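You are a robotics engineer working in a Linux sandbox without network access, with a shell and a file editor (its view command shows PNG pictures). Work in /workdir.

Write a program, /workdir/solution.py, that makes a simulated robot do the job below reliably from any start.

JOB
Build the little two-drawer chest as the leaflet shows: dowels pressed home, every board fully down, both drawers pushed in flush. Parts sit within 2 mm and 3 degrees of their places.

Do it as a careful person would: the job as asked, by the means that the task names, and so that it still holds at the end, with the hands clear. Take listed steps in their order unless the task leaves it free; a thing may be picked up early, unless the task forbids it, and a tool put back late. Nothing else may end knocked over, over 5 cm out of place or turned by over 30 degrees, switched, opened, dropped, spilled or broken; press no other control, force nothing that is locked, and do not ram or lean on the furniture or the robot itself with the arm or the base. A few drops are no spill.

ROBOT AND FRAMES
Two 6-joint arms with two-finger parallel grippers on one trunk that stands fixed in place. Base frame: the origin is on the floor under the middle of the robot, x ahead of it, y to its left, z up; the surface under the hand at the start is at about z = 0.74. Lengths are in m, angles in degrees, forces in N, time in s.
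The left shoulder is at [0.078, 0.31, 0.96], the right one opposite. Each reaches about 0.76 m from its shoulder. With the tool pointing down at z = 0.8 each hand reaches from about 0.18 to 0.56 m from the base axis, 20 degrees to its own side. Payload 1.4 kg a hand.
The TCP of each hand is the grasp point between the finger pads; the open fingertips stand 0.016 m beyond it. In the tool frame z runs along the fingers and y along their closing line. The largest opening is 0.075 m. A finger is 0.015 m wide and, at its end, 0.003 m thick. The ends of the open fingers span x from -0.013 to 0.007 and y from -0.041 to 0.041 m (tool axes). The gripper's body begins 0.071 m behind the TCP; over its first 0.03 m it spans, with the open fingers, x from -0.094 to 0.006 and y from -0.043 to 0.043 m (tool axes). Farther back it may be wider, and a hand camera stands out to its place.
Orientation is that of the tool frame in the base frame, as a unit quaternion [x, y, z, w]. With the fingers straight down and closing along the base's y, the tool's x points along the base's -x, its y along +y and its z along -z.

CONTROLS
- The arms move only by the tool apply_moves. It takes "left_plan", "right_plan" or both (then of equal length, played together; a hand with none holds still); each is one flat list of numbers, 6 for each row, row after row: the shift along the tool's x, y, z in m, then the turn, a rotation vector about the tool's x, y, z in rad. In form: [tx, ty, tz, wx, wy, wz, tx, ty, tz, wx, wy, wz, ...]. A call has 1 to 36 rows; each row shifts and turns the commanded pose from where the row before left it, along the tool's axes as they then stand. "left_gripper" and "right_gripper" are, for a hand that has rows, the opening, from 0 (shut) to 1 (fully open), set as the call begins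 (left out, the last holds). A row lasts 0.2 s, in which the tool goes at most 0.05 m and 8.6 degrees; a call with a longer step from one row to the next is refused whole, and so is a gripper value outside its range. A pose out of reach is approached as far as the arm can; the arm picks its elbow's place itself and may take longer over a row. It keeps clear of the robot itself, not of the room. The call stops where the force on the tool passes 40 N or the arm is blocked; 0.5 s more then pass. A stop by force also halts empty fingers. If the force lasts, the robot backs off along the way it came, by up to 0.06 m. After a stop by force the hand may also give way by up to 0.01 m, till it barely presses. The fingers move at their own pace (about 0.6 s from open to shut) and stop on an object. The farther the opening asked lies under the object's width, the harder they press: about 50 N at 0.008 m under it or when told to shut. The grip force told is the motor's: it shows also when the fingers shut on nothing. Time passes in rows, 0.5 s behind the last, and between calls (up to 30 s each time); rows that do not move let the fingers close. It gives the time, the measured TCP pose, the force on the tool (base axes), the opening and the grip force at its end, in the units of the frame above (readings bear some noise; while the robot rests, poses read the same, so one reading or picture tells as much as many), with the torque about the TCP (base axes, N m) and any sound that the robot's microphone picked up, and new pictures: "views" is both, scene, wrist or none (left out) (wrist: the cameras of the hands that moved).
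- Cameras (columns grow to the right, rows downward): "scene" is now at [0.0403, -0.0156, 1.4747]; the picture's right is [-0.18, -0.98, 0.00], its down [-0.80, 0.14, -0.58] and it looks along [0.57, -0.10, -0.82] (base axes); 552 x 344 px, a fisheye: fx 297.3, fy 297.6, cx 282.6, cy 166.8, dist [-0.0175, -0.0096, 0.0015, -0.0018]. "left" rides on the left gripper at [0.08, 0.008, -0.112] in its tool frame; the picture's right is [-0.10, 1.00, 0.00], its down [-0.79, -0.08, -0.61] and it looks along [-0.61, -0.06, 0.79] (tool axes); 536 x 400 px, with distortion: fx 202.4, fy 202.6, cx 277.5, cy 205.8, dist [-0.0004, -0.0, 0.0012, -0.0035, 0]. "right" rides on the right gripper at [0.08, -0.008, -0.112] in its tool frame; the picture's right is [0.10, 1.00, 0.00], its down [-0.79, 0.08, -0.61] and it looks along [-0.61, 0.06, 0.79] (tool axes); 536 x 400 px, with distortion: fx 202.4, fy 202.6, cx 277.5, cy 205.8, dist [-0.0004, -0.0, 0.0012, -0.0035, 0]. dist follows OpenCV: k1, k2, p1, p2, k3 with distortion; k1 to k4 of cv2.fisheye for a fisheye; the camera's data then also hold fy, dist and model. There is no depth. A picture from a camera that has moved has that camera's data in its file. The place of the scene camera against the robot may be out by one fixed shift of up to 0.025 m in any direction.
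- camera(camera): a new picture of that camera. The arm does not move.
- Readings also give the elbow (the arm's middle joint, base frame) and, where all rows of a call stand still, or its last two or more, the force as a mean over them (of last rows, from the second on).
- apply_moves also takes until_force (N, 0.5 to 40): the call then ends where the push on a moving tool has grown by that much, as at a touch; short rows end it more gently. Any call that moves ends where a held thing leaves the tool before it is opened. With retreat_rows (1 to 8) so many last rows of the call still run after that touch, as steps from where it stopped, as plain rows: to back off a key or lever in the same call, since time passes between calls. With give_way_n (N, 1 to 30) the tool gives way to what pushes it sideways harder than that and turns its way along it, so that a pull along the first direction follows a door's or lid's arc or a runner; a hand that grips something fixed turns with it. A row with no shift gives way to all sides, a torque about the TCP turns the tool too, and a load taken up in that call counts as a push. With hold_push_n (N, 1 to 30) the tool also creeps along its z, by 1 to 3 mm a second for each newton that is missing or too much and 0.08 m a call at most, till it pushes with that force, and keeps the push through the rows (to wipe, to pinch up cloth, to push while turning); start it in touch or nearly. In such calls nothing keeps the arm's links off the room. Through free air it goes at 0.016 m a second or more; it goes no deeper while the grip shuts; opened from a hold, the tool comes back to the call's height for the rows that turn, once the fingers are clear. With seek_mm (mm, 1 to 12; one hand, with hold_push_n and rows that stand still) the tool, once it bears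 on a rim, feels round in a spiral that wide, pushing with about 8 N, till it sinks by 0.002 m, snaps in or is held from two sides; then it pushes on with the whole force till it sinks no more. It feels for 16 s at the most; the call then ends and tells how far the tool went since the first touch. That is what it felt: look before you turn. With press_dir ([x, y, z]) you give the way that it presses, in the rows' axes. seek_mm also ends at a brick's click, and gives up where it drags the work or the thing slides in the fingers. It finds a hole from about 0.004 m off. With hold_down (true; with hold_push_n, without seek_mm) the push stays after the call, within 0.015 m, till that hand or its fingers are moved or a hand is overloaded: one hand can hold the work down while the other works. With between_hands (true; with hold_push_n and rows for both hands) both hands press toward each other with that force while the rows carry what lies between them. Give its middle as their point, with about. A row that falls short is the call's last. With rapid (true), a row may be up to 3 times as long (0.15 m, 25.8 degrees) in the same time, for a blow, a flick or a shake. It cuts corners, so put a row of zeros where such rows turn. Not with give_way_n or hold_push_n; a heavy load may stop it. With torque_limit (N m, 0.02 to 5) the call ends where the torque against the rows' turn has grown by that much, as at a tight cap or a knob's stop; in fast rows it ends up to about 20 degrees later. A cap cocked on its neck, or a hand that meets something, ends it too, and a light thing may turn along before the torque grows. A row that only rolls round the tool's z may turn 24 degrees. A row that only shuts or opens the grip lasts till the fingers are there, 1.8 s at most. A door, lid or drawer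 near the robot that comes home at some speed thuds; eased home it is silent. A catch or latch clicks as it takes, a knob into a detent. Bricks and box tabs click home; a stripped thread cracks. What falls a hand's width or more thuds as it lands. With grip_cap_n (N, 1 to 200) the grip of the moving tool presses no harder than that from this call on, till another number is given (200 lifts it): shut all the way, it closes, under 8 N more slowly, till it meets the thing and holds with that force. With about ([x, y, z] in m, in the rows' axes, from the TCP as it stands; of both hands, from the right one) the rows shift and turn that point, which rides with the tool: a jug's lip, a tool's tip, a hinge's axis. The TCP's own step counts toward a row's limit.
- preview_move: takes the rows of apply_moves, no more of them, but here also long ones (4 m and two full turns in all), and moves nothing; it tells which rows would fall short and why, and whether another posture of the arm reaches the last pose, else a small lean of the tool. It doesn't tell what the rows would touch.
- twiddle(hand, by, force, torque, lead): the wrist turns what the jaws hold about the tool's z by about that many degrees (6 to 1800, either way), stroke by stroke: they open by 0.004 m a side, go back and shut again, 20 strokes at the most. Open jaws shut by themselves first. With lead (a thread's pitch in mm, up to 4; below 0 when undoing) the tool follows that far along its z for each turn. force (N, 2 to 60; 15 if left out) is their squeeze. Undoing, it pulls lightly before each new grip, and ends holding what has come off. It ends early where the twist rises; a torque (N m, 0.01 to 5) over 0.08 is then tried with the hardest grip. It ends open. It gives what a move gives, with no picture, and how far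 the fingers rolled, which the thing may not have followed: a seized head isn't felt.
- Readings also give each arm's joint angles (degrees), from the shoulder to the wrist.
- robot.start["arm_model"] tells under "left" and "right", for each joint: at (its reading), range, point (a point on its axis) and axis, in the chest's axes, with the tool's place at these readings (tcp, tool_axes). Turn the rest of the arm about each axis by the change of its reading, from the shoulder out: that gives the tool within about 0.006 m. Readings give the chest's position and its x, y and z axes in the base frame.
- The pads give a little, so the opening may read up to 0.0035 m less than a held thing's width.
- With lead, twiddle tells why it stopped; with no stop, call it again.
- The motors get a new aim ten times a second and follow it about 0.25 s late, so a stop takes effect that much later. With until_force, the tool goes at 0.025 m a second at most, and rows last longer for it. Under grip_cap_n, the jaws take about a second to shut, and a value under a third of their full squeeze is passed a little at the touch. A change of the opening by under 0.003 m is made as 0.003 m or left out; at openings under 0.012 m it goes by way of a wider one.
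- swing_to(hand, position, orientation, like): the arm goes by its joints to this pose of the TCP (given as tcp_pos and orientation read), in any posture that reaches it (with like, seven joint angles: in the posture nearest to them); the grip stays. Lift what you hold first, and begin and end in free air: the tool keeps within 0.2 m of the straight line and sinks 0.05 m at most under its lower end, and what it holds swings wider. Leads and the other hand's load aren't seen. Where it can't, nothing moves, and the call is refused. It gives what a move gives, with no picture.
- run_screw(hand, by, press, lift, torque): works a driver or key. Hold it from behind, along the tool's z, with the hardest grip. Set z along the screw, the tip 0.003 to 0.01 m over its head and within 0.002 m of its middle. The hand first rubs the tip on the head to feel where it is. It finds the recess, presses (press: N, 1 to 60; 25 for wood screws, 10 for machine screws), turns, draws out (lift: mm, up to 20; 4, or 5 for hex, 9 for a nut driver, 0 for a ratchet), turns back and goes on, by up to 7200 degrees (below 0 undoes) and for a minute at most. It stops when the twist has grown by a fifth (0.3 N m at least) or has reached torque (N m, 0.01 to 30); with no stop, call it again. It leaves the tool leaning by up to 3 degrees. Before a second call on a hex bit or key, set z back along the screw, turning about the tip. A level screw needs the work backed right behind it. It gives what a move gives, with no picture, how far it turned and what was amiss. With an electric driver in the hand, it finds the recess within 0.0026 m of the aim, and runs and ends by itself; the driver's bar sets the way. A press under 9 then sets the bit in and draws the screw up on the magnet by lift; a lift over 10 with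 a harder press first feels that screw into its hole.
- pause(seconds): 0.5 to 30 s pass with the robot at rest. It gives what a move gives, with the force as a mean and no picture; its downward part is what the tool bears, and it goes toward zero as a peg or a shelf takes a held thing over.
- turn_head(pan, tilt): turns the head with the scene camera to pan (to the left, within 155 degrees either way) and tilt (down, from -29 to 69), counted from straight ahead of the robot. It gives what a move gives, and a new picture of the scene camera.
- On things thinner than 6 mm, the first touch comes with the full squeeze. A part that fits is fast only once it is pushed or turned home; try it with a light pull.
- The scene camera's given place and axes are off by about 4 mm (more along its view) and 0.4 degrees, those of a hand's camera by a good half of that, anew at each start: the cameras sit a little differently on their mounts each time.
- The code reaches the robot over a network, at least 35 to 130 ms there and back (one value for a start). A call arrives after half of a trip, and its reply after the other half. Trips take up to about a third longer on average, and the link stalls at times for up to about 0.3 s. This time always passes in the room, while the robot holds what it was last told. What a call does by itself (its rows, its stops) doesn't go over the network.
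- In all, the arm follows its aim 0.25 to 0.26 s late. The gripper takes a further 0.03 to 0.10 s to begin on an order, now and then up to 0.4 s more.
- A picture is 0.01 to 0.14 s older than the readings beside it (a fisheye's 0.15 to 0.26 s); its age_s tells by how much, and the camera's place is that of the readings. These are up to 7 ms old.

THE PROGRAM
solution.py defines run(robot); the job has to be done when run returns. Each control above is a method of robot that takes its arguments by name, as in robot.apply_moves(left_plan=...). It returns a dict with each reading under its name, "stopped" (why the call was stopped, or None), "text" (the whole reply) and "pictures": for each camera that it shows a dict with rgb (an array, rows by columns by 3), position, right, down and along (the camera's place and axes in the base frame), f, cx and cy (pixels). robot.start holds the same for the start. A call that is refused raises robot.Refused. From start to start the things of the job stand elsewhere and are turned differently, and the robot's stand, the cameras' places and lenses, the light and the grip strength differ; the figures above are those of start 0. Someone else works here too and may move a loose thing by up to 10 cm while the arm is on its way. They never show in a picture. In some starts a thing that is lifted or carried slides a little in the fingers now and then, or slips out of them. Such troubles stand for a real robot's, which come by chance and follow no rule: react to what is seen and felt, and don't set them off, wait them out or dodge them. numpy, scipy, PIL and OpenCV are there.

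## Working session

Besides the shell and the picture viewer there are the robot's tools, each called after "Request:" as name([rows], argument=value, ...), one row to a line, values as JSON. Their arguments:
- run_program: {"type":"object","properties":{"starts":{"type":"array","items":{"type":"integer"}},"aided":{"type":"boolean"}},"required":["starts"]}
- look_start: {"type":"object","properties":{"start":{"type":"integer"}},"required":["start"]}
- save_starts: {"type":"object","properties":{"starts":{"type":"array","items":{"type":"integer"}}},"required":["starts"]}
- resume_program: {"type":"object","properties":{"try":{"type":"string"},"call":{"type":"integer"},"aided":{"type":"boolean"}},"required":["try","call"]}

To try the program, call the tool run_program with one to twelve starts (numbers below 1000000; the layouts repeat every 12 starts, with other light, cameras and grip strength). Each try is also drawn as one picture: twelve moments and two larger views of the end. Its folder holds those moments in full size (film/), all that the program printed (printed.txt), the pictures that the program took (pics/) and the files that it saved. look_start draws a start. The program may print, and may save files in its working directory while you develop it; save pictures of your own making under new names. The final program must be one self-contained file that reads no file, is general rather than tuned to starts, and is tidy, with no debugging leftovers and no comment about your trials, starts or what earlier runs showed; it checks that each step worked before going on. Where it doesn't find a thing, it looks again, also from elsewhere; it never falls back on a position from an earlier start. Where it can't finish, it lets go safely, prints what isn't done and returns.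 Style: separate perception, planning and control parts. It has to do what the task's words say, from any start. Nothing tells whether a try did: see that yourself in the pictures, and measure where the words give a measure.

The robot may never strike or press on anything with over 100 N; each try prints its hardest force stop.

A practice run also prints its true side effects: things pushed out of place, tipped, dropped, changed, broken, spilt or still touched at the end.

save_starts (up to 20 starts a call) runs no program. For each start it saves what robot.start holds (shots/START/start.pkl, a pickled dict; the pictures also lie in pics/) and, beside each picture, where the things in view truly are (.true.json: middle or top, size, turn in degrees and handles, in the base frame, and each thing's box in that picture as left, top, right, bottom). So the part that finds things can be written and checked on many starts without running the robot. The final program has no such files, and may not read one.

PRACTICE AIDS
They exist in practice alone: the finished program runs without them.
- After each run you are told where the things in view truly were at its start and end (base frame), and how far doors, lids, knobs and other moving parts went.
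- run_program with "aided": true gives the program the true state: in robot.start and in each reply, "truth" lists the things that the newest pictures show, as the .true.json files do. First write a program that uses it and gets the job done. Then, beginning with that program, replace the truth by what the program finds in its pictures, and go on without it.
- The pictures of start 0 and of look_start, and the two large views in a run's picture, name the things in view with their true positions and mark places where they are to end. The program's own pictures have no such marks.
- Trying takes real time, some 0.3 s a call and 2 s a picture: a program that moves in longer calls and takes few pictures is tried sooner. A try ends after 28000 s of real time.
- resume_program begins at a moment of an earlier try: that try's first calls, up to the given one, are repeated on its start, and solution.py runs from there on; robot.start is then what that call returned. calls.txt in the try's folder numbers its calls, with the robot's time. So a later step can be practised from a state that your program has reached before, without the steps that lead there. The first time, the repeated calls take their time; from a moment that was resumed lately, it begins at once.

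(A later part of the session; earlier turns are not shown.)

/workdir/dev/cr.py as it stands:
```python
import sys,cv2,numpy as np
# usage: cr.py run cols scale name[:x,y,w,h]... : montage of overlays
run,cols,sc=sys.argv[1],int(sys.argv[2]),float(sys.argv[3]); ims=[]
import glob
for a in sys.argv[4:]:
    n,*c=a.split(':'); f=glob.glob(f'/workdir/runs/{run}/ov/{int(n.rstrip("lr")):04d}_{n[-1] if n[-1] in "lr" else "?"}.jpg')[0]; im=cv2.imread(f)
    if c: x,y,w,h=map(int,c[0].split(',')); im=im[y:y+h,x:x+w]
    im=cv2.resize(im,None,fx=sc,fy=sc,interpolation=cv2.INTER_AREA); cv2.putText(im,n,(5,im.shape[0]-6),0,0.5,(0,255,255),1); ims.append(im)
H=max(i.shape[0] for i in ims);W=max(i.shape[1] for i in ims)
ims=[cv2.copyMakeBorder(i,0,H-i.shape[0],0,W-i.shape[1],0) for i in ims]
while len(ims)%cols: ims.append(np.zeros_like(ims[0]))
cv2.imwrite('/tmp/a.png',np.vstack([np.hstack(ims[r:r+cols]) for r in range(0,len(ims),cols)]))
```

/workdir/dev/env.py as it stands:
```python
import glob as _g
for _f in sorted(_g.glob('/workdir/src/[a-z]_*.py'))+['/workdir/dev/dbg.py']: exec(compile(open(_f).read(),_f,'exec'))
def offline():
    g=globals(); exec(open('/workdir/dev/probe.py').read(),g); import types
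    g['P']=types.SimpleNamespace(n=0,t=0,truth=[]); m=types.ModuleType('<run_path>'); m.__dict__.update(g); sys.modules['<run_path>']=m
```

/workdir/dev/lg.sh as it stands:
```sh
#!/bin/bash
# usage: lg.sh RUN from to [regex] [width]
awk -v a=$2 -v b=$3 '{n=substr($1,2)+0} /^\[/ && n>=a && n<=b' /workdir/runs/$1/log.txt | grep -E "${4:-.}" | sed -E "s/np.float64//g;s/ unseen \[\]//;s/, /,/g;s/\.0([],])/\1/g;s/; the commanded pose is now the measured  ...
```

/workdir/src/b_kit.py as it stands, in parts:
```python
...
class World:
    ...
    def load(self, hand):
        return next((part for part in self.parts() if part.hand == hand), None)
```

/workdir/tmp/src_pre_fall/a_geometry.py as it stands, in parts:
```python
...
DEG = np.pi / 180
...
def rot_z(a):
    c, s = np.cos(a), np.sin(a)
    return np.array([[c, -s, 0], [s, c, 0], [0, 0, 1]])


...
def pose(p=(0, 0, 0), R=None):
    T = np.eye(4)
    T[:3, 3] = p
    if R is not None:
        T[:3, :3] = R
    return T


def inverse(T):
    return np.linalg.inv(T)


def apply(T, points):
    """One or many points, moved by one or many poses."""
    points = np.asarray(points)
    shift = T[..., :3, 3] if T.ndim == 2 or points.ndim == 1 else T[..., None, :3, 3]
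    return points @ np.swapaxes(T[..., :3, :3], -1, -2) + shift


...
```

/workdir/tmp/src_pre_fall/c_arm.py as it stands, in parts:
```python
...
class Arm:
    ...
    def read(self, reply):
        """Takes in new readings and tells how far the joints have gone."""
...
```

```bash
cd /workdir; cat src/l_dowels.py
```

```text
# ======================================================================================
# The job: the dowels
# ======================================================================================

DEEP, SHALLOW = 0.0155, 0.0105
DOWEL_SINKS = 0.011
DOWEL_IN_HAND = spread(1.5, 0.3, 1.5, 1.5, 5, 1.5)


class Dowelling:
    """Picks up the dowels, stands them up by passing them from hand to hand, and presses them into the plinth."""

    def __init__(self, bench):
        self.bench, self.survey, self.rig, self.world, self.plan = bench, bench.survey, bench.rig, bench.world, bench.plan
        self.empty = list(HOLES)
        self.misses, self.tries = [], 0

    def mouth(self, hole):
        return apply(self.world.chest.pose, np.array([*hole, PLINTH_TOP]) * MM)

    def ease_at(self, hand, hole):
        """How easily a hand presses a dowel into a hole, and how far it leans for that."""
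        options = [(standing_grips(self.mouth(hole) + [0, 0, 0.022], DEEP, [lean]), lean) for lean in (12, 18, 24)]
        return max((self.plan.ease(hand, grips.tools).max() - (lean - 12) / 5, lean * DEG) for grips, lean in options)

    def holes_of(self, hand):
        """The empty holes that a hand serves about as well as the other one; those it serves far better come first."""
        lead = {hole: max(self.ease_at(hand, hole)[0], -20) - max(self.ease_at(other(hand), hole)[0], -20) for hole in self.empty}
        return sorted((hole for hole in self.empty if lead[hole] > -1), key=lambda hole: -lead[hole])

    def advance(self):
        """Does the next thing toward one more dowel in the plinth."""
        dowel = next((dowel for dowel in self.world.dowels if dowel.hand), None)
        if dowel is None:
            return self.take_next()
        self.tries += 1
        if self.tries > 2:
            return self.lay_out(dowel)
        holes, overlap = self.holes_of(dowel.hand), self.overlap(dowel)
        upright = dowel.grip[2, 2] > 0.8 and 0.0115 < overlap < 0.019
        for hole in holes if upright else ():
            choice = self.way_to_insert(dowel, hole)
            if choice.score > -7:
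                return self.insert(dowel, hole, choice)
        if abs(dowel.grip[1, 2]) > 0.5 or dowel.grip[2, 2] < -0.7 or overlap > 0.016 or not self.hand_over(dowel):
            self.lay_out(dowel)
        return None

    @staticmethod
    def overlap(dowel):
        """How much of a held dowel's length is not clear of the fingers, counted from its held end."""
        along = np.arange(-0.015, 0.0151, 0.0005)
        points = apply(dowel.grip, along[:, None] * UP) * [1, 0, 1]
        between = Solids([make_hand('', 0, np.eye(4))]).distance(points) < 0.0002
        return along[between].max(initial=-0.015) + 0.015

    def way_to_take(self, hand, dowel, squeeze, ignore=()):
        if stands(dowel):
            grips = standing_grips(dowel.pose[:3, 3], *((DEEP, (12, 20, 28)) if self.holes_of(hand) else (SHALLOW, (36, 28))))
        elif squeeze:
            return self.plan.squeeze(hand, dowel, ignore)
        else:
            grips = free_end_grips(dowel.pose)
        grips.merits -= 2 * self.plan.hides(hand, grips.tools, dowel, ignore)
        return self.plan.choose(hand, grips, [np.eye(4)], [dowel, *ignore])

    def choose_dowel(self, ignore=()):
        """The worth of the loose dowel that is best taken next, the dowel, the way to take it, and if that is a mere squeeze."""
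        serves = {hand: bool(self.holes_of(hand)) for hand in HANDS}
        best = (-np.inf, None, Choice(), False)
        for squeeze in (False, True):
            for dowel, hand in itertools.product(self.world.loose_dowels(), HANDS):
                if squeeze and (best[0] > -3.5 or stands(dowel)):
                    continue
                choice = self.way_to_take(hand, dowel, squeeze, ignore)
                direct = serves[hand] if stands(dowel) else serves[other(hand)]
                detour = 2.5 if squeeze else 0 if direct else 1.5
                worth = choice.score - detour + 2 * stands(dowel) - 2 * self.missed(dowel)
                best = max(best, (worth, dowel, choice, squeeze), key=lambda option: option[0])
        return best

    def missed(self, dowel):
        return sum(np.linalg.norm(dowel.pose[:3, 3] - miss) < 0.007 for miss in self.misses)

    def take_next(self):
        """Takes the handiest loose dowel; if none is handy, looks for more or nudges one."""
        if not self.world.loose_dowels():
            self.survey.find_dowels(len(self.empty))
        worth, dowel, choice, squeeze = self.choose_dowel()
        if worth < -6 and len(self.world.loose_dowels()) < len(self.empty):
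            self.survey.find_dowels(len(self.empty), views=5)
            worth, dowel, choice, squeeze = self.choose_dowel()
        if worth < -6 and self.clear_way(worth):
            return None
        if worth < -6:
            pushes = [(self.plan.nudge(hand, loose), loose)
                      for loose in self.world.loose_dowels() for hand in HANDS if not stands(loose)]
            push, loose = max(pushes, key=lambda pair: pair[0].score - 2 * self.missed(pair[1]), default=(Choice(), None))
            if push and push.score - 2 * self.missed(loose) > worth - 1:
                return self.nudge(loose, push)
        if not choice:
            self.world.dowels = []
            raise Trouble('no loose dowel can be taken')
        return self.pick(dowel, choice, squeeze)

    def clear_way(self, worth):
        """Moves a drawer or the top aside if that makes a dowel much easier to take, and tells if there was such a move."""
        for part in [*self.world.drawers, self.world.top]:
            if any(Solids([part]).distance(dowel.pose[None, :3, 3], 0.1)[0] < 0.07 for dowel in self.world.loose_dowels()):
                better, dowel, free, squeeze = self.choose_dowel([part])
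                spare = better - max(worth + 2, -7)
                for place, choice in self.plan.asides(part, dowel.pose[:3, 3]) if spare > 0 else ():
                    here, part.pose = part.pose, place
                    loss, part.pose = free.score - self.way_to_take(free.hand, dowel, squeeze).score, here
                    if loss < min(spare, 1) + 0.5:
                        if self.survey.still_there(dowel):
                            self.bench.take(part, choice, place)
                            self.bench.deliver(part)
                        return True
        return False

    def approach(self, dowel, choice, replan):
        """Brings a hand over a dowel and looks; tells the choice as it stands then, or None if the dowel is gone."""
        planned, leeway = dowel.pose, self.plan.leeway(choice, [dowel])
        self.misses.append(planned[:3, 3])
        if self.plan.hides(choice.hand, choice.tool, dowel) and not self.survey.still_there(dowel):
            return None
        self.rig.go(choice.hand, raised(choice.tool, 0.04), choice.opening)
        dowel.stir(0 if stands(dowel) else 0.6)
        changed = self.survey.look_round(choice.hand, planned) or self.plan.leeway(choice, [dowel]) < min(leeway - 0.0015, 0.003)
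        if dowel not in self.world.dowels or self.world.lost():
            return None
        if changed or np.linalg.norm(step_between(planned, dowel.pose)[:5] * [1, 1, 1, 0.015, 0.015]) > 0.002:
            least, choice = min(choice.score - 2, -3.5), replan()
            if choice.score < least:
                return None
            self.rig.go(choice.hand, raised(choice.tool, 0.04), choice.opening)
        return choice

    def nudge(self, dowel, push):
        push = self.approach(dowel, push, lambda: self.plan.nudge(push.hand, dowel))
        if push:
            self.bench.line_up(push.hand, lambda: push.tool, 0.012, within=0.0012)
            self.rig.glide(push.hand, raised(push.tool, -0.0015), 0.004)
            self.rig.glide(push.hand, raised(push.end, -0.0015), 0.003)
            self.world.dowels.remove(dowel)
            self.rig.rise(push.hand, 0.035)
            self.survey.find_dowels(len(self.world.loose_dowels()) + 1, (dowel.pose + push.end - push.tool)[:3, 3], 4)

    def pick(self, dowel, choice, squeeze):
        hand = choice.hand
        choice = self.approach(dowel, choice, lambda: self.way_to_take(hand, dowel, squeeze))
        if not choice:
            return
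        planned = dowel.pose

        def aim():
            return shifted(choice.tool, (dowel.pose - planned)[:3, 3] * [1, 1, stands(dowel)])

        self.bench.line_up(hand, aim, 0.019 if stands(dowel) else 0.011)
        self.rig.glide(hand, raised(aim(), 0 if stands(dowel) else -0.0015), 0.005)
        self.world.dowels.remove(dowel)
        self.clamp(hand, dowel)
        self.world.dowels.append(dowel)
        hole = next((hole for hole in self.empty if np.linalg.norm(self.mouth(hole)[:2] - planned[:2, 3]) < 0.004), None)
        if hole and stands(dowel):
            self.drive(dowel, hole)
        else:
            self.rig.rise(hand, 0.04)
            self.check_hold(dowel)

    def clamp(self, hand, dowel):
        width, tool = self.bench.grip(hand, 0.008, 0.03), self.rig.tool(hand)
        if width < 0.0053:
            raise Trouble(f'the {hand} fingers hold something thinner than a dowel')
        grip = inverse(tool) @ dowel.pose
        if abs(grip[1, 2]) > 0.5:
            grip[:3, 2] = np.cross([0, 1, 0], tool[2, :3])
        dowel.hand, dowel.grip, self.tries = hand, clamped(grip, width > 0.02), 0
        dowel.pose = tool @ dowel.grip

    def check_hold(self, dowel):
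        return self.bench.check_hold(dowel, DOWEL_IN_HAND)

    def lay_out(self, dowel):
        """Lays a held dowel down where there is room to take it by one end."""
        hand = dowel.hand
        for _ in range(3):
            tool, place = self.plan.laying(dowel, hand if self.holes_of(other(hand)) else other(hand))
            self.rig.go(hand, raised(tool, 0.03))
            if not self.survey.look_round(hand, place):
                break
        self.rig.settle(hand, raised(tool, 0.008), within=0.002)
        self.rig.glide(hand, raised(tool, -0.001), 0.004)
        self.rig.release(hand, self.rig.arms[hand].width + 0.01)
        dowel.pose = pose([*dowel.pose[:2, 3], place[2, 3]], place[:3, :3])
        dowel.doubt(spread(3, 3, 0.4, 1, 1, 8))
        self.rig.rise(hand, 0.035)
        self.rig.look(hand)

    def hand_over(self, dowel):
        giver, taker = dowel.hand, other(dowel.hand)
        holes = self.holes_of(taker)
        leans, overlap = ([self.ease_at(taker, holes[0])[1]], DEEP) if holes else ([50 * DEG, 75 * DEG], SHALLOW)
        meeting = self.plan.meeting(dowel, leans, overlap)
        if meeting is None:
            return False
        giving, taking, lean = meeting
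        self.rig.go(giver, giving)
        self.check_hold(dowel)
        self.rig.travel(taker, shifted(taking, 0.05 * dowel.pose[:3, 2]), 0.02)
        wanted = axial_grip(lean, min(overlap, 0.028 - self.overlap(dowel)))

        def aim():
            options = spun(dowel.pose @ FLIP, 360) @ inverse(wanted)
            return options[np.argmax(np.sum(options[:, :3, :3] * taking[:3, :3], axis=(1, 2)))]

        for gap in (0.032, overlap + 0.004, overlap + 0.004):
            self.rig.look(*HANDS)
            self.rig.settle(taker, shifted(aim(), gap * dowel.pose[:3, 2]), way=dowel.pose[:3, 2])
        self.rig.glide(taker, aim(), 0.005)
        self.rig.settle(taker, aim(), within=0.0012, tries=2, way=np.zeros(3))
        self.rig.look(*HANDS)
        self.clamp(taker, dowel)
        dowel.doubt(DOWEL_IN_HAND / 2, self.rig.tool(taker))
        self.rig.set_fingers(giver, 0.02)
        self.rig.glide(giver, shifted(self.rig.tool(giver), 0.04 * unit(0.5 * dowel.pose[:3, 2] - self.rig.tool(giver)[:3, 2])))
        self.rig.look(*HANDS)
        self.rig.park(giver)
        return True

    def way_to_insert(self, dowel, hole):
        grips = Grips(0.01, [(tool, 0) for tool in spun(pose(self.mouth(hole) + DOWEL_END) @ FLIP, 48) @ inverse(dowel.grip)])
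        grips.merits = -np.abs(self.plan.cal.joints(dowel.hand, grips.tools)[:, 4]) * 6
        return self.plan.choose(dowel.hand, grips, [np.eye(4)])

    def insert(self, dowel, hole, choice):
        """Lowers a held dowel into a hole, anew if it lands on the rim, and drives it home."""
        hand = dowel.hand

        def aim():
            return plumb(choice.tool, dowel.grip, self.mouth(hole))

        self.rig.go(hand, raised(choice.tool, 0.025))
        self.survey.watch(dowel, [choice.tool @ dowel.grip])
        for _ in range(3):
            self.check_hold(dowel)
            foot = apply(dowel.grip, DOWEL_END)
            self.bench.line_up(hand, aim, 0.004, foot, tries=6)
            self.rig.glide(hand, raised(aim(), -0.0075), 0.002, point=foot)
            self.rig.look(hand)
            off = apply(dowel.pose, DOWEL_END) - self.mouth(hole)
            if off[2] < -0.0018 and np.linalg.norm(off[:2]) < 0.003:
                return self.drive(dowel, hole)
            self.rig.relax(hand)
            self.rig.rise(hand, 0.008)
            self.world.chest.stir(1)
        raise Trouble('the dowel has not found its hole')

    def bear_down(self, dowel, start, force):
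        """Adds some force to the push on a held dowel, along the line straight down from a pose of the hand."""
        sunk = (start - self.rig.tool(dowel.hand))[2, 3]
        self.rig.glide(dowel.hand, raised(start, -sunk - 0.002), 0.001, force=-force * UP, point=apply(dowel.grip, DOWEL_END))

    def drive(self, dowel, hole):
        """Presses a dowel that is in its hole until it snaps, and then home; lets go, and measures how far it stands out."""
        hand, chest = dowel.hand, self.world.chest
        home = pose(np.array([*hole, PLINTH_TOP]) * MM + DOWEL_END - DOWEL_SINKS * UP)
        start, snaps = self.rig.tool(hand), self.rig.snaps
        with contextlib.suppress(Trouble):
            for force in (6, 3, 3, 3, 3, 3):
                if self.rig.snaps == snaps and self.rig.arms[hand].force[2] < 23:
                    self.bear_down(dowel, start, force)
            self.bear_down(dowel, start, 4)
        # Fingers that reach far down the dowel land on the plinth before it is home.
        snapped = self.rig.snaps > snaps and self.overlap(dowel) < 0.0175
        chest.stir(1)
        self.rig.relax(hand)
        self.rig.release(hand, 0.02)
        dowel.pose = chest.pose @ raised(home, 0 if snapped else 0.002)
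        dowel.doubt(spread(1, 1, 0.5 if snapped else 3, 0.5, 0.5, 0.5))
        self.rig.rise(hand, 0.035)
        seen = dowel in self.rig.look(hand)[1]
        if not seen and not snapped:
            self.world.dowels.remove(dowel)
            self.survey.find_dowels(len(self.world.loose_dowels()) + 1, self.mouth(hole), 3)
        elif dowel.pose[2, 3] < home[2, 3] + (0.002 if snapped else 0.001):
            self.empty.remove(hole)
            self.world.dowels.remove(dowel)
            chest.join(dowel, home)
```

```bash
cd /workdir; dev/lg.sh 046_start196 0 2000 "==|TROUBLE|dowels|stray" 200 | head -90
```

```text
49 TROUBLE right hand out of reach,approached as far as the arm can
49 == recover 
59   stray partition (36,11) [-15.4,-1.7,-0.3] 2.9
59   stray right side (27,9) [-14.4,-0.5,-0.3] 0.6
63 TROUBLE the left fingers have missed their hold
63 == recover 
71   stray top (21,6) [-1.9,-9.6,0.2] 0.2
73 TROUBLE the left fingers have missed their hold
73 == recover 
88   stray partition (51,24) [1.3,0.2,-0.9] 4.6
90 TROUBLE the left fingers have missed their hold
90 == recover 
101 TROUBLE the left fingers have missed their hold
101 == recover 
107   stray left side (16,7) [-14.3,-3.6,-0.5] 4.1
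113 TROUBLE the left fingers have missed their hold
113 == recover 
131 TROUBLE the left fingers have missed their hold
131 == recover 
134 == pick [-106,-208.6,3.9] [-104.7,-211.2,4] left -0.6 True known 3 empty 6
146 TROUBLE the left fingers have missed their hold
146 == recover 
149 == pick [-66.5,-206.8,3.8] [-65.6,-207.9,4] left -2.6 True known 2 empty 6
156   stray top (55,18) [1.2,9.1,-0.1] 1.1
161 TROUBLE the left fingers have missed their hold
161 == recover 
175 dowels [([-28.4,-153.7,3.7],[-27.7,-154.5,4])]
177 == still_there [-28.4,-153.7,3.7] False
179   stray drawer (29,8) [15.4,-3.7,-0.4] 8.1
190   stray chest (24,4) [30.7,-3.2,0.6] 2.3
207 dowels []
212   stray drawer (35,13) [8.8,-3.4,-0.2] 2.9
219 dowels []
219 TROUBLE no loose dowel can be taken
219 == recover 
248 dowels []
261 dowels []
261 TROUBLE no loose dowel can be taken
261 == recover 
275   stray top (45,11) [25.9,-0.2,1.5] 0.4
292 dowels []
294   stray top (33,2) [19.6,12.5,0.9] 0.5
303 dowels []
303 TROUBLE no loose dowel can be taken
303 == recover 
330   stray top (41,8) [-10.1,-5.6,0.3] 0.2
332 dowels []
344 dowels []
344 TROUBLE no loose dowel can be taken
344 == recover 
353   stray drawer (14,1) [3.9,-38.9,1] 5.2
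374 dowels []
381   stray drawer (43,19) [3.5,2.8,0.4] 5.9
386   stray top (38,16) [8.8,-1.4,0.1] 0.7
386 dowels []
386 TROUBLE no loose dowel can be taken
386 == recover 
414   stray drawer (27,8) [-8.8,21.4,-0.9] 8.6
416 dowels []
423   stray top (14,5) [11.2,-18,-0.1] 0.7
427 dowels []
427 TROUBLE no loose dowel can be taken
427 == recover 
457   stray partition (14,3) [10.1,-25.2,-0.2] 1.6
457 dowels []
459   stray drawer (22,0) [0.5,17,0.3] 3.4
469 dowels []
469 TROUBLE no loose dowel can be taken
469 == recover 
483   stray top (52,25) [4.9,4.3,-0.7] 0.3
500 dowels []
512   stray top (56,11) [15.3,5.9,-4.7] 1.1
512 dowels []
512 TROUBLE no loose dowel can be taken
512 == recover 
524   stray drawer (23,5) [-26.4,6.4,0.4] 7.6
526   stray top (32,11) [28.2,3.4,2.5] 1.3
530   stray top (27,7) [-21.8,-7.7,0.3] 2.1
539 dowels [([201.8,-146.6,-4.8],[289.5,-144.1,-5])]
542   stray top (25,9) [-0,-7.8,-2.9] 1.7
551 dowels [([201.7,-147.1,-4.3],[289.5,-144.1,-5])]
551 TROUBLE no loose dowel can be taken
551 == recover 
553 == relocate ['chest']
561 TROUBLE the work board is not in sight
561 == recover 
592 dowels []
595   stray left side (14,6) [-4.1,-14.9,-0.3] 0.7
603   stray top (46,18) [3.5,0.8,-0.8] 0.6
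606   stray top (44,8) [9.6,13.3,0] 1.6
```

```bash
cd /workdir; dev/lg.sh 046_start196 28 75 . 230; ls runs/046_start196/ov | head -30 | tr '\n' ' '
```

```text
29 settle l [-1,0.1,0.1]
30 look l [(119,139)] unseen [('back',(17,7))]
32 fingers l 0.0 16.3 tip [-74,322.9,8.8]
33 wary r [-70,-178.5,91]
34 look r [(202,234)]
36 look r [(204,234)]
38 look r [(252,299)]
38 settle r [-0.5,0.5,1]
39 settle r [-0.7,-0.2,-0.9]
40 look r [(223,257)]
42 fingers r 0.0 29.8 tip [-93,-177.5,2.5]
43 both [[-93,325.5,23.5],[-108.6,-175.8,18]] {'left': [9,1,-2],'right': [10,0,-3]}
44 both [[-112.3,324.1,24.3],[-123.8,-176.8,18.1]] {'left': [8,4,-1],'right': [9,2,-5]}
45 both [[-126.9,324.7,24.7],[-142.3,-176.6,18]] {'left': [7,3,-2],'right': [7,-2,-8]}
46 both [[-144.8,325.4,24.7],[-163.1,-176.4,18.1]] {'left': [7,1,-2],'right': [13,4,-5]}
47 both [[-164.2,324.4,25.2],[-184.5,-177.6,18.1]] {'left': [7,4,-2],'right': [11,3,-6]}
48 both [[-171.2,325.4,25.3],[-191.3,-176,18.1]] {'left': [7,2,-3],'right': [11,0,-4]}
49   ! {'right hand out of reach,approached as far as the arm can': "row 1 (row 1: the arm would meet the robot's body; short by 0.003 m and 1.0 degrees)"}
49 TROUBLE right hand out of reach,approached as far as the arm can
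49 == recover 
52 fingers l 26.3 26.2 tip [-164.5,325.2,10.3]
56 fingers r 39.8 40.0 tip [-184.2,-176.4,2.5]
57 next_stop [405,197.5] [405,197.5] [(-0.6),(-1.4)]
57 next_stop [405,197.5] [405,197.5] [(-0.6),(-1.4)]
59   stray partition (36,11) [-15.4,-1.7,-0.3] 2.9
59   stray right side (27,9) [-14.4,-0.5,-0.3] 0.6
59 look l [(82,185)] unseen [('chest',(21,6)),('left side',(19,7)),('top',(35,3))]
59 settle l [0.3,-0,0.8]
60 settle l [0.4,-0.9,0.3]
61 look l [(73,143)] unseen [('right side',(36,17)),('back',(17,7)),('top',(21,7))]
63 fingers l 0.0 2.2 tip [-74.7,323.7,9.5]
63 TROUBLE the left fingers have missed their hold
63 == recover 
65 fingers l 12.2 12.2 tip [-74.7,323.9,9.8]
67 next_stop [405,197.5] [405,197.5] [(-0.6),(-1.4)]
67 next_stop [405,197.5] [405,197.5] [(-0.6),(-1.4)]
69 look l [(76,177)] unseen [('chest',(21,5)),('left side',(17,8)),('top',(33,5))]
69 settle l [-0.7,0.7,-0.9]
70 settle l [0.3,0.8,1]
71   stray top (21,6) [-1.9,-9.6,0.2] 0.2
71 look l [(71,143)] unseen [('right side',(36,16)),('back',(19,7)),('top',(19,9))]
73 fingers l 0.0 2.2 tip [-74.4,323.3,8.7]
73 TROUBLE the left fingers have missed their hold
73 == recover 
75 fingers l 12.2 12.2 tip [-74.5,323.4,8.9]
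0004_l.jpg 0006_l.jpg 0008_l.jpg 0010_l.jpg 0012_l.jpg 0015_r.jpg 0017_r.jpg 0019_r.jpg 0021_r.jpg 0023_r.jpg 0026_l.jpg 0030_l.jpg 0034_r.jpg 0036_r.jpg 0038_r.jpg 0040_r.jpg 0059_l.jpg 0061_l.jpg 0069_l.jpg 0071_l.jpg 0080_l.jpg 0083_l.jpg 0088_l.jpg 0096_l.jpg 0099_l.jpg 0107_l.jpg 0109_l.jpg 0111_l.jpg 0119_l.jpg 0124_l.jpg 
```

```bash
cd /workdir; dev/lg.sh 046_start186 0 2000 "==|TROUBLE|dowels|stray" 200 | grep -v "recover $" | head -90
```

```text
56 == slid [405,-47.9] [411,-46.7] ([407,-44,749],[0,0,-2])
60 dowels [([-10,-107.4,3.8],[42.2,-147.6,4]),([-3.3,-22.6,3.8],[42.2,-147.6,4]),([40.4,-147.5,4.5],[42.2,-147.6,4]),([277.2,-204.9,-3.2],[281.2,-201.3,-5]),([171,-56.6,3.8],[171,-55.1,4]),([-76.1,-15
60 == pick [-10,-107.4,3.8] [42.2,-147.6,4] right -0.9 True known 6 empty 6
72 == lay_out ('right',[-6.2,0,12.2],[0,1,0],30.0)
79 == pick [-110.8,-0.9,44.1] [-111,-1.9,44] right -0.2 False known 6 empty 6
87 == hand_over ('right',[12.8,0.1,12],[1,-0,-0.09],8.0)
110 == insert ('left',[-0.9,0,16.3],[0.2,0,0.98],14.5) (30,127.5)
126 == drive ('left',[-1.1,0.1,16.4],[0.2,0.01,0.98],14.5) (30,127.5)
133 == join dowel ([29.7,128,20.9],[-0.2,-0,0]) ([113.6,129,21],104,2) ([85,0.2,0.1],[-0.1,-0.1,-0.1]) ([84,0.9,8],0,0)
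133 == pick [170.2,-56.7,4.1] [171,-55.1,4] right -0.6 True known 5 empty 5
148 == lay_out ('right',[4.8,-0.3,14],[0.89,-0.01,-0.45],16.5)
156 == pick [-91,88.5,44] [-92.1,87.8,44] right -0.2 False known 5 empty 5
165 == hand_over ('right',[10.6,-0.2,11.2],[0.99,-0,-0.16],10.5)
184 == insert ('left',[0.1,0.1,16.1],[0.2,0.01,0.98],15.0) (-42,127.5)
192 == drive ('left',[-0.1,0.1,16],[0.2,0,0.98],15.0) (-42,127.5)
198 == join dowel ([-42.5,127.6,21.3],[0,-0,0]) ([41.5,128.5,21],-16,180) ([85,0.4,0.2],[0,0.1,0]) ([85,1,8],0,0)
198 == pick [-3.2,-22.5,4.5] [-3.2,-23.1,4] right -2.8 True known 4 empty 4
201 == still_there [-2.7,-22.7,4.5] True
222 == lay_out ('right',[-9,-0,11.8],[-1,0,0.01],17.5)
229 == pick [-91.8,92.9,44] [-93.3,91.8,44] right -0.2 False known 4 empty 4
239 == hand_over ('right',[8.9,-0.1,11.5],[0.99,-0,-0.17],12.0)
262 == insert ('left',[-1,-0.1,18.7],[0.22,-0,0.98],12.0) (-42,0)
272 == drive ('left',[-0.1,0,17],[0.22,0.01,0.97],14.0) (-42,0)
279 == join dowel ([-41.8,-0.3,21],[-0.1,0.1,-0.1]) ([43,0.5,21],244,1) ([85,0.6,0.2],[-0,-0,0]) ([85,1,8],0,0)
279 == pick [41.8,-147.4,4.3] [42.2,-147.6,4] right -3.3 True known 3 empty 3
286 dowels [([279.6,-204.4,-4.9],[281.2,-201.3,-5]),([-76.9,-153.9,3.9],[-75.6,-154.7,4]),([40.4,-146.5,3.8],[42.2,-147.6,4])]
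286 == nudge [-76.9,-153.9,3.9] [-75.6,-154.7,4] right -6.0 known 3 empty 3
292   stray drawer (91,48) [-0.6,0.4,0.9] 0.7
304 dowels [([280,-204.2,-4.9],[281.2,-201.3,-5]),([41.7,-147.8,3.8],[42.2,-147.6,4])]
315 dowels [([278.5,-204.2,-4.7],[281.2,-201.3,-5]),([41.7,-147.6,3.9],[43,0.5,21])]
315 == pick [41.7,-147.6,3.9] [43,0.5,21] right -4.6 True known 2 empty 3
331 == hand_over ('right',[-4.2,-0,16.1],[-0.95,0,0.32],15.0)
357 == hand_over ('left',[10.7,0,18.8],[0.77,0,0.64],9.0)
379 == insert ('right',[-0.3,-0,16.7],[0.22,-0,0.98],14.0) (-42,-127.5)
392 == drive ('right',[-0.2,0.1,16.5],[0.21,0,0.98],14.5) (-42,-127.5)
399 == join dowel ([-42.4,-127.3,21],[-0.1,-0,0]) ([48.4,-124.4,21],111,180) ([87.9,2.8,0],[0.1,0,0.8]) ([86.9,4,8],1,0)
410 dowels [([279.9,-204.5,-5.2],[281.2,-201.3,-5])]
410 TROUBLE no loose dowel can be taken
439 dowels [([279.3,-203.4,-4.6],[281.2,-201.3,-5])]
449 dowels [([279.4,-203.9,-4.8],[281.2,-201.3,-5])]
449 TROUBLE no loose dowel can be taken
476 dowels [([279.4,-203.8,-4.5],[48.4,-124.4,21])]
486 dowels [([279.6,-204.2,-4.6],[48.4,-124.4,21])]
486 == pick [279.6,-204.2,-4.6] [48.4,-124.4,21] right -13.9 True known 1 empty 2
497 == lay_out ('right',[3,-0.2,12.6],[0.71,-0.01,-0.7],19.0)
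505 == pick [-109.4,92.1,44.1] [-110.3,92.2,44] left -0.2 False known 1 empty 2
516 == hand_over ('left',[10.5,-0.1,10.2],[0.99,-0.01,-0.11],10.5)
540 == insert ('right',[0.6,-0.2,15.7],[0.21,-0.01,0.98],15.0) (30,-127.5)
549 == drive ('right',[0.7,-0,16],[0.21,-0,0.98],15.0) (30,-127.5)
556 == join dowel ([30.2,-127.6,21.2],[-0.1,0.1,-0]) ([120.4,-122.9,21],218,179) ([87.7,2.9,0.2],[0,0.1,0.9]) ([86.9,4,8],1,0)
582 dowels []
595 dowels []
595 TROUBLE no loose dowel can be taken
621 dowels []
632 dowels []
632 TROUBLE no loose dowel can be taken
659 dowels []
670 dowels []
670 TROUBLE no loose dowel can be taken
678   stray drawer (43,25) [0.4,-4.6,1.7] 0.7
680   stray drawer (46,24) [-0,8.5,-0.3] 0.1
698 dowels []
708 dowels []
708 TROUBLE no loose dowel can be taken
734 dowels []
745 dowels []
745 TROUBLE no loose dowel can be taken
772 dowels []
785 dowels []
785 TROUBLE no loose dowel can be taken
806 dowels [([-156.3,-135,44.7],[48.4,-124.4,21])]
806 == pick [-156.3,-135,44.7] [48.4,-124.4,21] left -0.7 True known 1 empty 1
830 dowels [([-40.2,-261.4,3.8],[48.4,-124.4,21]),([-21.6,-301.8,3.9],[48.4,-124.4,21])]
833 == still_there [-40.2,-261.4,3.8] False
835 == still_there [-21.6,-301.8,3.9] False
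861 dowels []
869   stray top (23,13) [-7,7.9,-1.9] 0.4
871 dowels []
871 TROUBLE no loose dowel can be taken
881 dowels [([-181.5,-238.8,3.9],[48.4,-124.4,21])]
881 == pick [-181.5,-238.8,3.9] [48.4,-124.4,21] left -1.2 True known 1 empty 1
890 TROUBLE the left fingers have missed their hold
907   stray drawer (45,14) [5.1,-8.3,0] 2.3
907 dowels [([127.9,-226.4,3.8],[120.4,-122.9,21])]
909   stray drawer (75,27) [-4.9,6.8,0.1] 0.5
909 == still_there [128,-227.1,4] False
932 dowels [([106.9,-190.6,15.8],[120.4,-122.9,21]),([83.1,-189,15.8],[48.4,-124.4,21])]
932 == pick [106.9,-190.6,15.8] [120.4,-122.9,21] right -0.3 False known 2 empty 1
960 dowels []
972 dowels []
```

```bash
cd /workdir; cat > dev/tr.py <<'E'
import sys,pickle,numpy as np
# usage: tr.py RUN from to name : distinct true places (board frame) of a thing
exec(open('/workdir/dev/env.py').read())
L=pickle.load(open(f'/workdir/runs/{sys.argv[1]}/log.pkl','rb')); a,b=int(sys.argv[2]),int(sys.argv[3]); B=None; seen=[]
for n,(name,k,r) in enumerate(L):
    for t in r.get('truth',[]):
        if 'work board' in t['name']: B=pose([t['centre'][0],t['centre'][1],0.749],rot_z((t['yaw']+90)*DEG))
    if a<=n<=b:
        for t in r.get('truth',[]):
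            if sys.argv[4] in t['name']:
                c=apply(inverse(B),t['centre'])*1e3; s=next((s for s in seen if np.linalg.norm(s[0]-c)<5),None)
                if s: s[2]=n; s[3]+=1
                else: seen.append([c,n,n,1,t['yaw'],t['tilt']])
for c,n,m,k,y,ti in seen: print(c.round().tolist(),'calls',n,m,'x',k,'yaw',y,'tilt',ti)
E
python3 dev/tr.py 046_start186 279 1800 dowel | head -40; python3 dev/tr.py 046_start186 279 1800 drawer; dev/lg.sh 046_start186 286 304 . 200; python3 dev/cr.py 046_start186 3 0.6 $(ls runs/046_start186/ov | awk -F'[_.]' '$1>=287 && $1<=304 {printf "%d%s ", $1, $2}')
```

```text
[114.0, 129.0, 21.0] calls 279 1740 x 1046 yaw 12.0 tilt 1
[-76.0, -155.0, 4.0] calls 279 294 x 16 yaw -68.0 tilt 90
[43.0, 1.0, 21.0] calls 279 1746 x 1174 yaw 152.0 tilt 1
[42.0, -148.0, 4.0] calls 279 329 x 47 yaw 51.0 tilt 90
[42.0, 129.0, 21.0] calls 279 1746 x 974 yaw -108.0 tilt 180
[281.0, -201.0, -5.0] calls 286 495 x 171 yaw 68.0 tilt 90
[-75.0, -85.0, 4.0] calls 295 1605 x 98 yaw 83.0 tilt 90
[43.0, -148.0, 44.0] calls 330 331 x 2 yaw -2.0 tilt 86
[-53.0, 75.0, 103.0] calls 332 357 x 26 yaw -63.0 tilt 70
[77.0, 66.0, 168.0] calls 358 379 x 22 yaw -38.0 tilt 99
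[46.0, -123.0, 58.0] calls 380 383 x 4 yaw 19.0 tilt 179
[50.0, -124.0, 37.0] calls 384 390 x 7 yaw 19.0 tilt 179
[47.0, -124.0, 28.0] calls 391 393 x 3 yaw 19.0 tilt 180
[47.0, -124.0, 22.0] calls 394 1751 x 1156 yaw 19.0 tilt 180
[282.0, -202.0, 34.0] calls 496 498 x 3 yaw 70.0 tilt 89
[-110.0, 87.0, 74.0] calls 499 500 x 2 yaw -179.0 tilt 87
[-112.0, 90.0, 51.0] calls 501 501 x 1 yaw -179.0 tilt 87
[-110.0, 92.0, 45.0] calls 502 514 x 13 yaw -179.0 tilt 88
[-111.0, 93.0, 85.0] calls 515 516 x 2 yaw -174.0 tilt 86
[52.0, 164.0, 147.0] calls 517 540 x 24 yaw -59.0 tilt 96
[119.0, -124.0, 57.0] calls 541 544 x 4 yaw 130.0 tilt 179
[123.0, -122.0, 37.0] calls 545 547 x 3 yaw 129.0 tilt 180
[120.0, -123.0, 29.0] calls 548 550 x 3 yaw 127.0 tilt 179
[120.0, -123.0, 21.0] calls 551 1751 x 1044 yaw 127.0 tilt 178
[-89.0, -293.0, 36.0] calls 279 1751 x 1473 yaw -155.0 tilt 0
[90.0, -279.0, 36.0] calls 279 1704 x 1426 yaw -91.0 tilt 0
[456.0, 470.0, 124.0] calls 566 1438 x 20 yaw -90.0 tilt 0
[87.0, -278.0, 67.0] calls 1705 1706 x 2 yaw -91.0 tilt 1
[62.0, -308.0, 59.0] calls 1707 1708 x 2 yaw -111.0 tilt 1
[63.0, -309.0, 41.0] calls 1709 1711 x 3 yaw -111.0 tilt 1
[61.0, -309.0, 36.0] calls 1712 1751 x 40 yaw -111.0 tilt 0
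286 look r [(218,242)]
286 dowels [([279.6,-204.4,-4.9],[281.2,-201.3,-5]),([-76.9,-153.9,3.9],[-75.6,-154.7,4]),([40.4,-146.5,3.8],[42.2,-147.6,4])]
286 == nudge [-76.9,-153.9,3.9] [-75.6,-154.7,4] right -6.0 known 3 empty 3
287 wary r [-50.1,-156.8,95.8]
288 look r [(290,343)]
290 look r [(240,300)]
291 settle r [0.8,0.5,-0.9]
292   stray drawer (91,48) [-0.6,0.4,0.9] 0.7
292 look r [(241,302)] unseen [('work board',(29,14))]
297 look r [(225,296)] unseen [('dowel',(14,6))]
299 look r [(226,252)]
301 look r [(211,233)]
304 look l [(118,122)]
304 dowels [([280,-204.2,-4.9],[281.2,-201.3,-5]),([41.7,-147.8,3.8],[42.2,-147.6,4])]
```

View /tmp/a.png

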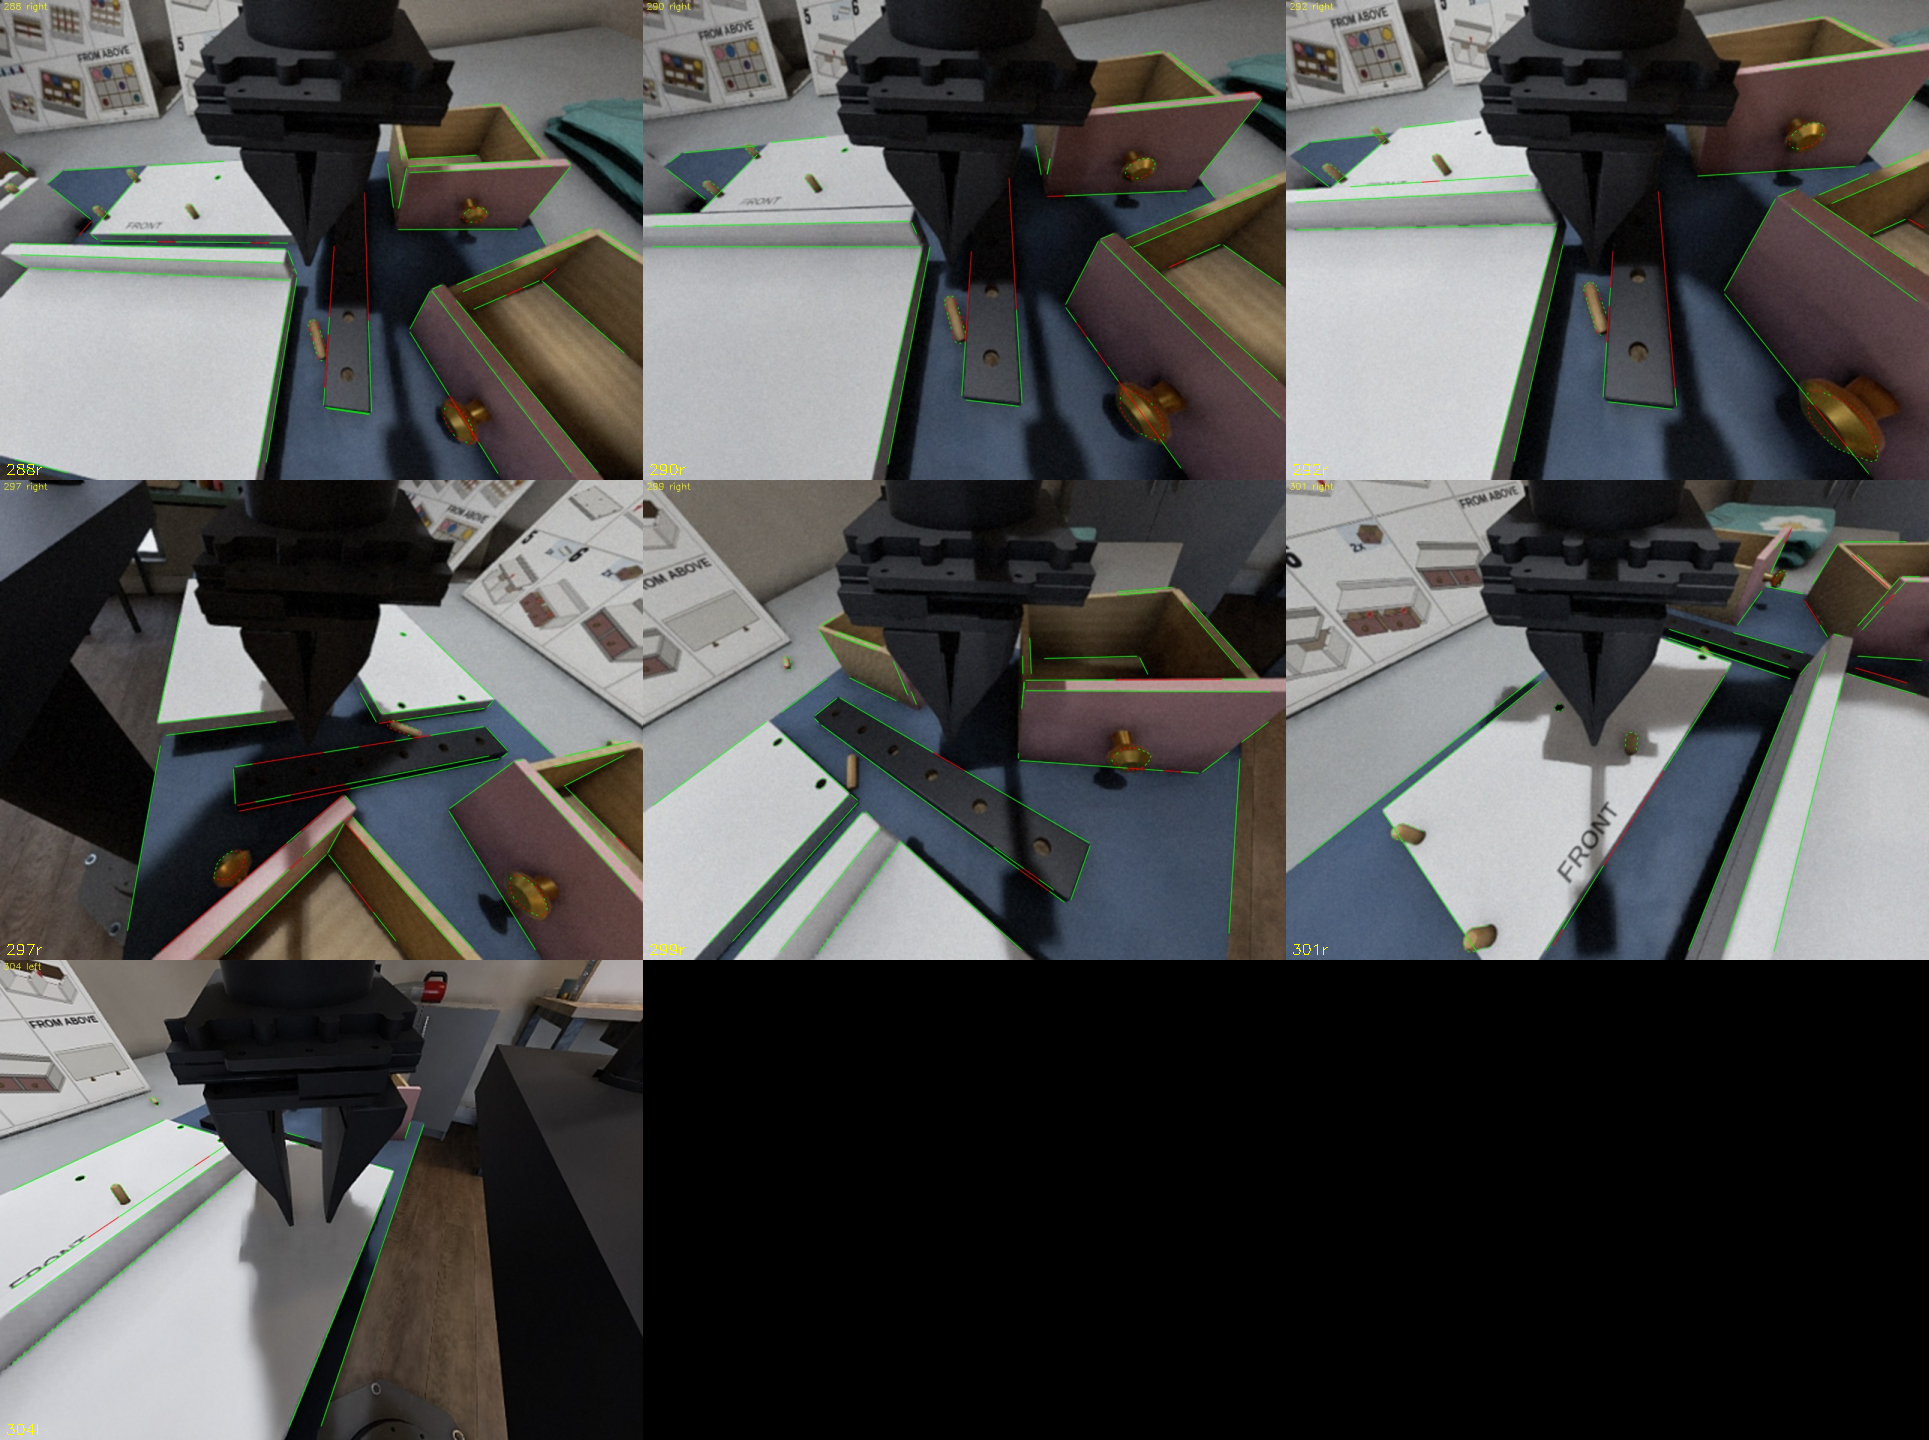

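```bash
cd /workdir; sed -n 20,143p src/b_kit.py; sed -n 163,181p src/b_kit.py
```

```text
    def __init__(self, name, boxes=(), rounds=(), bulk=(), at=None, edges=True):
        self.name = name
        self.boxes, self.bulk = ([(np.array(b[0:6:2]) * MM, np.array(b[1:6:2]) * MM, b[6]) for b in group]
                                 for group in (boxes, bulk))
        self.rounds = [(points * MM, colour) for points, colour in rounds]
        self.edges = edges
        self.pose = self.taken_from = np.eye(4) if at is None else at
        self.cov, self.play = spread(0.4, 0.4, 0.2, 0.1, 0.1, 0.2), RESTING
        self.hand = self.grip = self.errand = self.base = None
        self.home = self.lost = self.fallen = False

    def doubt(self, play, frame=None):
        """Sets how uncertain the pose is, along and about the axes of a frame (or of the board, at the part)."""
        local = inverse(self.pose) @ (pose(self.pose[:3, 3]) if frame is None else frame)
        turn = np.kron(np.eye(2), local[:3, :3])
        turn[:3, 3:] = np.cross(local[:3, 3], local[:3, :3].T).T
        self.cov = self.play = turn @ play @ turn.T

    def stir(self, size):
        """Allows for the part having shifted by so many times its play."""
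        self.cov = self.cov + size ** 2 * self.play

    def rest(self, level):
        """Takes the part to stand upright on a level."""
        self.pose, self.fallen = pose([*self.pose[:2, 3], level], rot_z(heading(self.pose))), False
        self.doubt(RESTING)

    def at(self, place):
        """A copy at another pose."""
        twin = copy.copy(self)
        twin.pose = place
        return twin

    def middle(self):
        """The middle of its first box, in its own frame."""
        return np.mean(self.boxes[0][:2], axis=0)

    def shell(self, spacing=0.015):
        """Points all over the part, in its own frame."""
        return np.vstack([surface(lo, hi, spacing) for lo, hi, _ in self.boxes + self.bulk])


def turned(profile, x=0.0, y=0.0):
    """Points on an upright round piece; the profile lists (height, radius)."""
    a = np.arange(16) * np.pi / 8
    return np.vstack([np.c_[x + r * np.cos(a), y + r * np.sin(a), np.full(16, z)] for z, r in profile])


PEGS = (-42, 30)
PLINTH_TOP = 17
HOLES = [(x, y) for y in (-127.5, 0, 127.5) for x in PEGS]
HOLDER_Y = -178
HOLDER_HOLES = [(x, HOLDER_Y) for x in (-100, -60, -20, 20, 60, 100)]
UPRIGHTS = {'partition': (54.2, 185, 0), 'right side': (67.5, 232, -127.5), 'left side': (67.5, 279, 127.5)}
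BACK_Y = 322
RACKS = [(y, 40, 8) for _, y, _ in UPRIGHTS.values()] + [(BACK_Y, 75, 2)]
TABLE = -9
RAILS = (-150, -50)


def make_board():
    """The work board with all that is fixed to it: a dowel holder, rails and clips."""
    rails = [(*RAILS, y - 6, y + 6, 0, 25, BLACK) for y in (-70, 70)]
    clips = [(a * x - 8, a * x + 8, y + b * (half + 3) - 3, y + b * (half + 3) + 3, 0, 16, BLACK)
             for y, x, half in RACKS for a in (-1, 1) for b in (-1, 1)]
    boxes = [(-180, 180, -350.3, 350.3, -8, -0.7, BLUE), (-120, 120, -193.3, -163, 0.5, 11.3, BLACK)]
    return Part('work board', boxes, bulk=rails + clips)


class Chest(Part):
    """The plinth with all that has come home on it; its frame is under the plinth's middle."""

    def __init__(self):
        holes = [(turned([(PLINTH_TOP, 4.2)], x, y), BLACK) for x, y in HOLES]
        super().__init__('chest', [(-67.4, 67.4, -134.8, 134.8, 2.5, 16.8, WHITE)], holes, at=pose((0.085, 0, 0)))

    def join(self, part, place):
        """Makes a part a piece of the chest, at a place in its frame."""
        boxes, bulk = ([(*np.sort(apply(place, [lo, hi]), axis=0), colour) for lo, hi, colour in group]
                       for group in (part.boxes, part.bulk))
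        bare = [(points, colour) for points, colour in self.rounds
                if not any(np.all((lo < points.mean(axis=0)) & (points.mean(axis=0) < hi)) for lo, hi, _ in boxes + bulk)]
        self.rounds = bare + [(apply(place, points), colour) for points, colour in part.rounds]
        self.boxes, self.bulk, part.home = self.boxes + boxes, self.bulk + bulk, True

    def pegs(self):
        """The dowels, pins and knobs alone."""
        twin = self.at(self.pose)
        twin.boxes = []
        return twin


def make_upright(name):
    rear, y, _ = UPRIGHTS[name]
    pins = [(turned([(75, 4), (82.5, 4), (84.7, 2.5)], x), WOOD) for x in PEGS]
    return Part(name, [(-67.5, rear, -7.4, 7.4, 0.5, 74.7, WHITE)], pins,
                [(x - 4, x + 4, -4, 4, 75, 85, WOOD) for x in PEGS], pose((0, y * MM, 0)))


def make_back():
    return Part('back', [(-124.5, 124.5, -1.4, 1.4, -0.3, 73.2, BROWN)], at=pose((0, BACK_Y * MM, 0)))


def make_top():
    return Part('top', [(-67.4, 67.4, -134.8, 134.8, 0.3, 14.8, WHITE), (55.6, 67.4, -134.8, 134.8, 14.8, 40, WHITE)],
                at=pose((-0.1, 0, 0.025)))


def make_drawer(at):
    """A drawer; its frame is at the middle of the front's lower edge, with x toward the back."""
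    boxes = [(0, 7.8, -55.1, 55.1, 0.5, 72.8, PINK),
             (7.8, 116.5, -55.1, -50.2, 0, 62.8, WOOD), (7.8, 116.5, 50.2, 55.1, 0, 62.8, WOOD),
             (113.7, 118.7, -52.5, 52.5, 0, 62.8, WOOD), (7.8, 113.7, -50.2, 50.2, 0, 4.2, WOOD)]
    knob = turned([(-20, 5), (-16, 8.5), (-12, 4.5)])[:, ::-1] + [0, 0, 39]
    return Part('drawer', boxes, [(knob, WOOD)], [(-20, 0, -8.5, 8.5, 30.5, 47.5, WOOD)], at)


def make_dowel(at):
    """A dowel; its frame is in its middle, with z along it."""
    shape = turned([(-15, 2.6), (-13.3, 4), (13.3, 4), (15, 2.6)])
    return Part('dowel', rounds=[(shape, WOOD)], bulk=[(-3.8, 3.8, -3.8, 3.8, -15, 15, WOOD)], at=at)


        self.back, self.top = make_back(), make_top()
        self.drawers, self.dowels = [], []

    def parts(self):
        """The work board, and all that can move on it."""
        parts = [self.board, self.chest, *self.uprights, self.back, self.top, *self.drawers, *self.dowels]
        return [part for part in parts if not part.home]

    def besides(self, part):
        return [rest for rest in self.parts() if rest is not part]

    def loose_dowels(self):
        return [dowel for dowel in self.dowels if not dowel.hand]

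    def lost(self):
        return [part for part in self.parts() if part.lost and not part.hand]

    def load(self, hand):
        return next((part for part in self.parts() if part.hand == hand), None)
```

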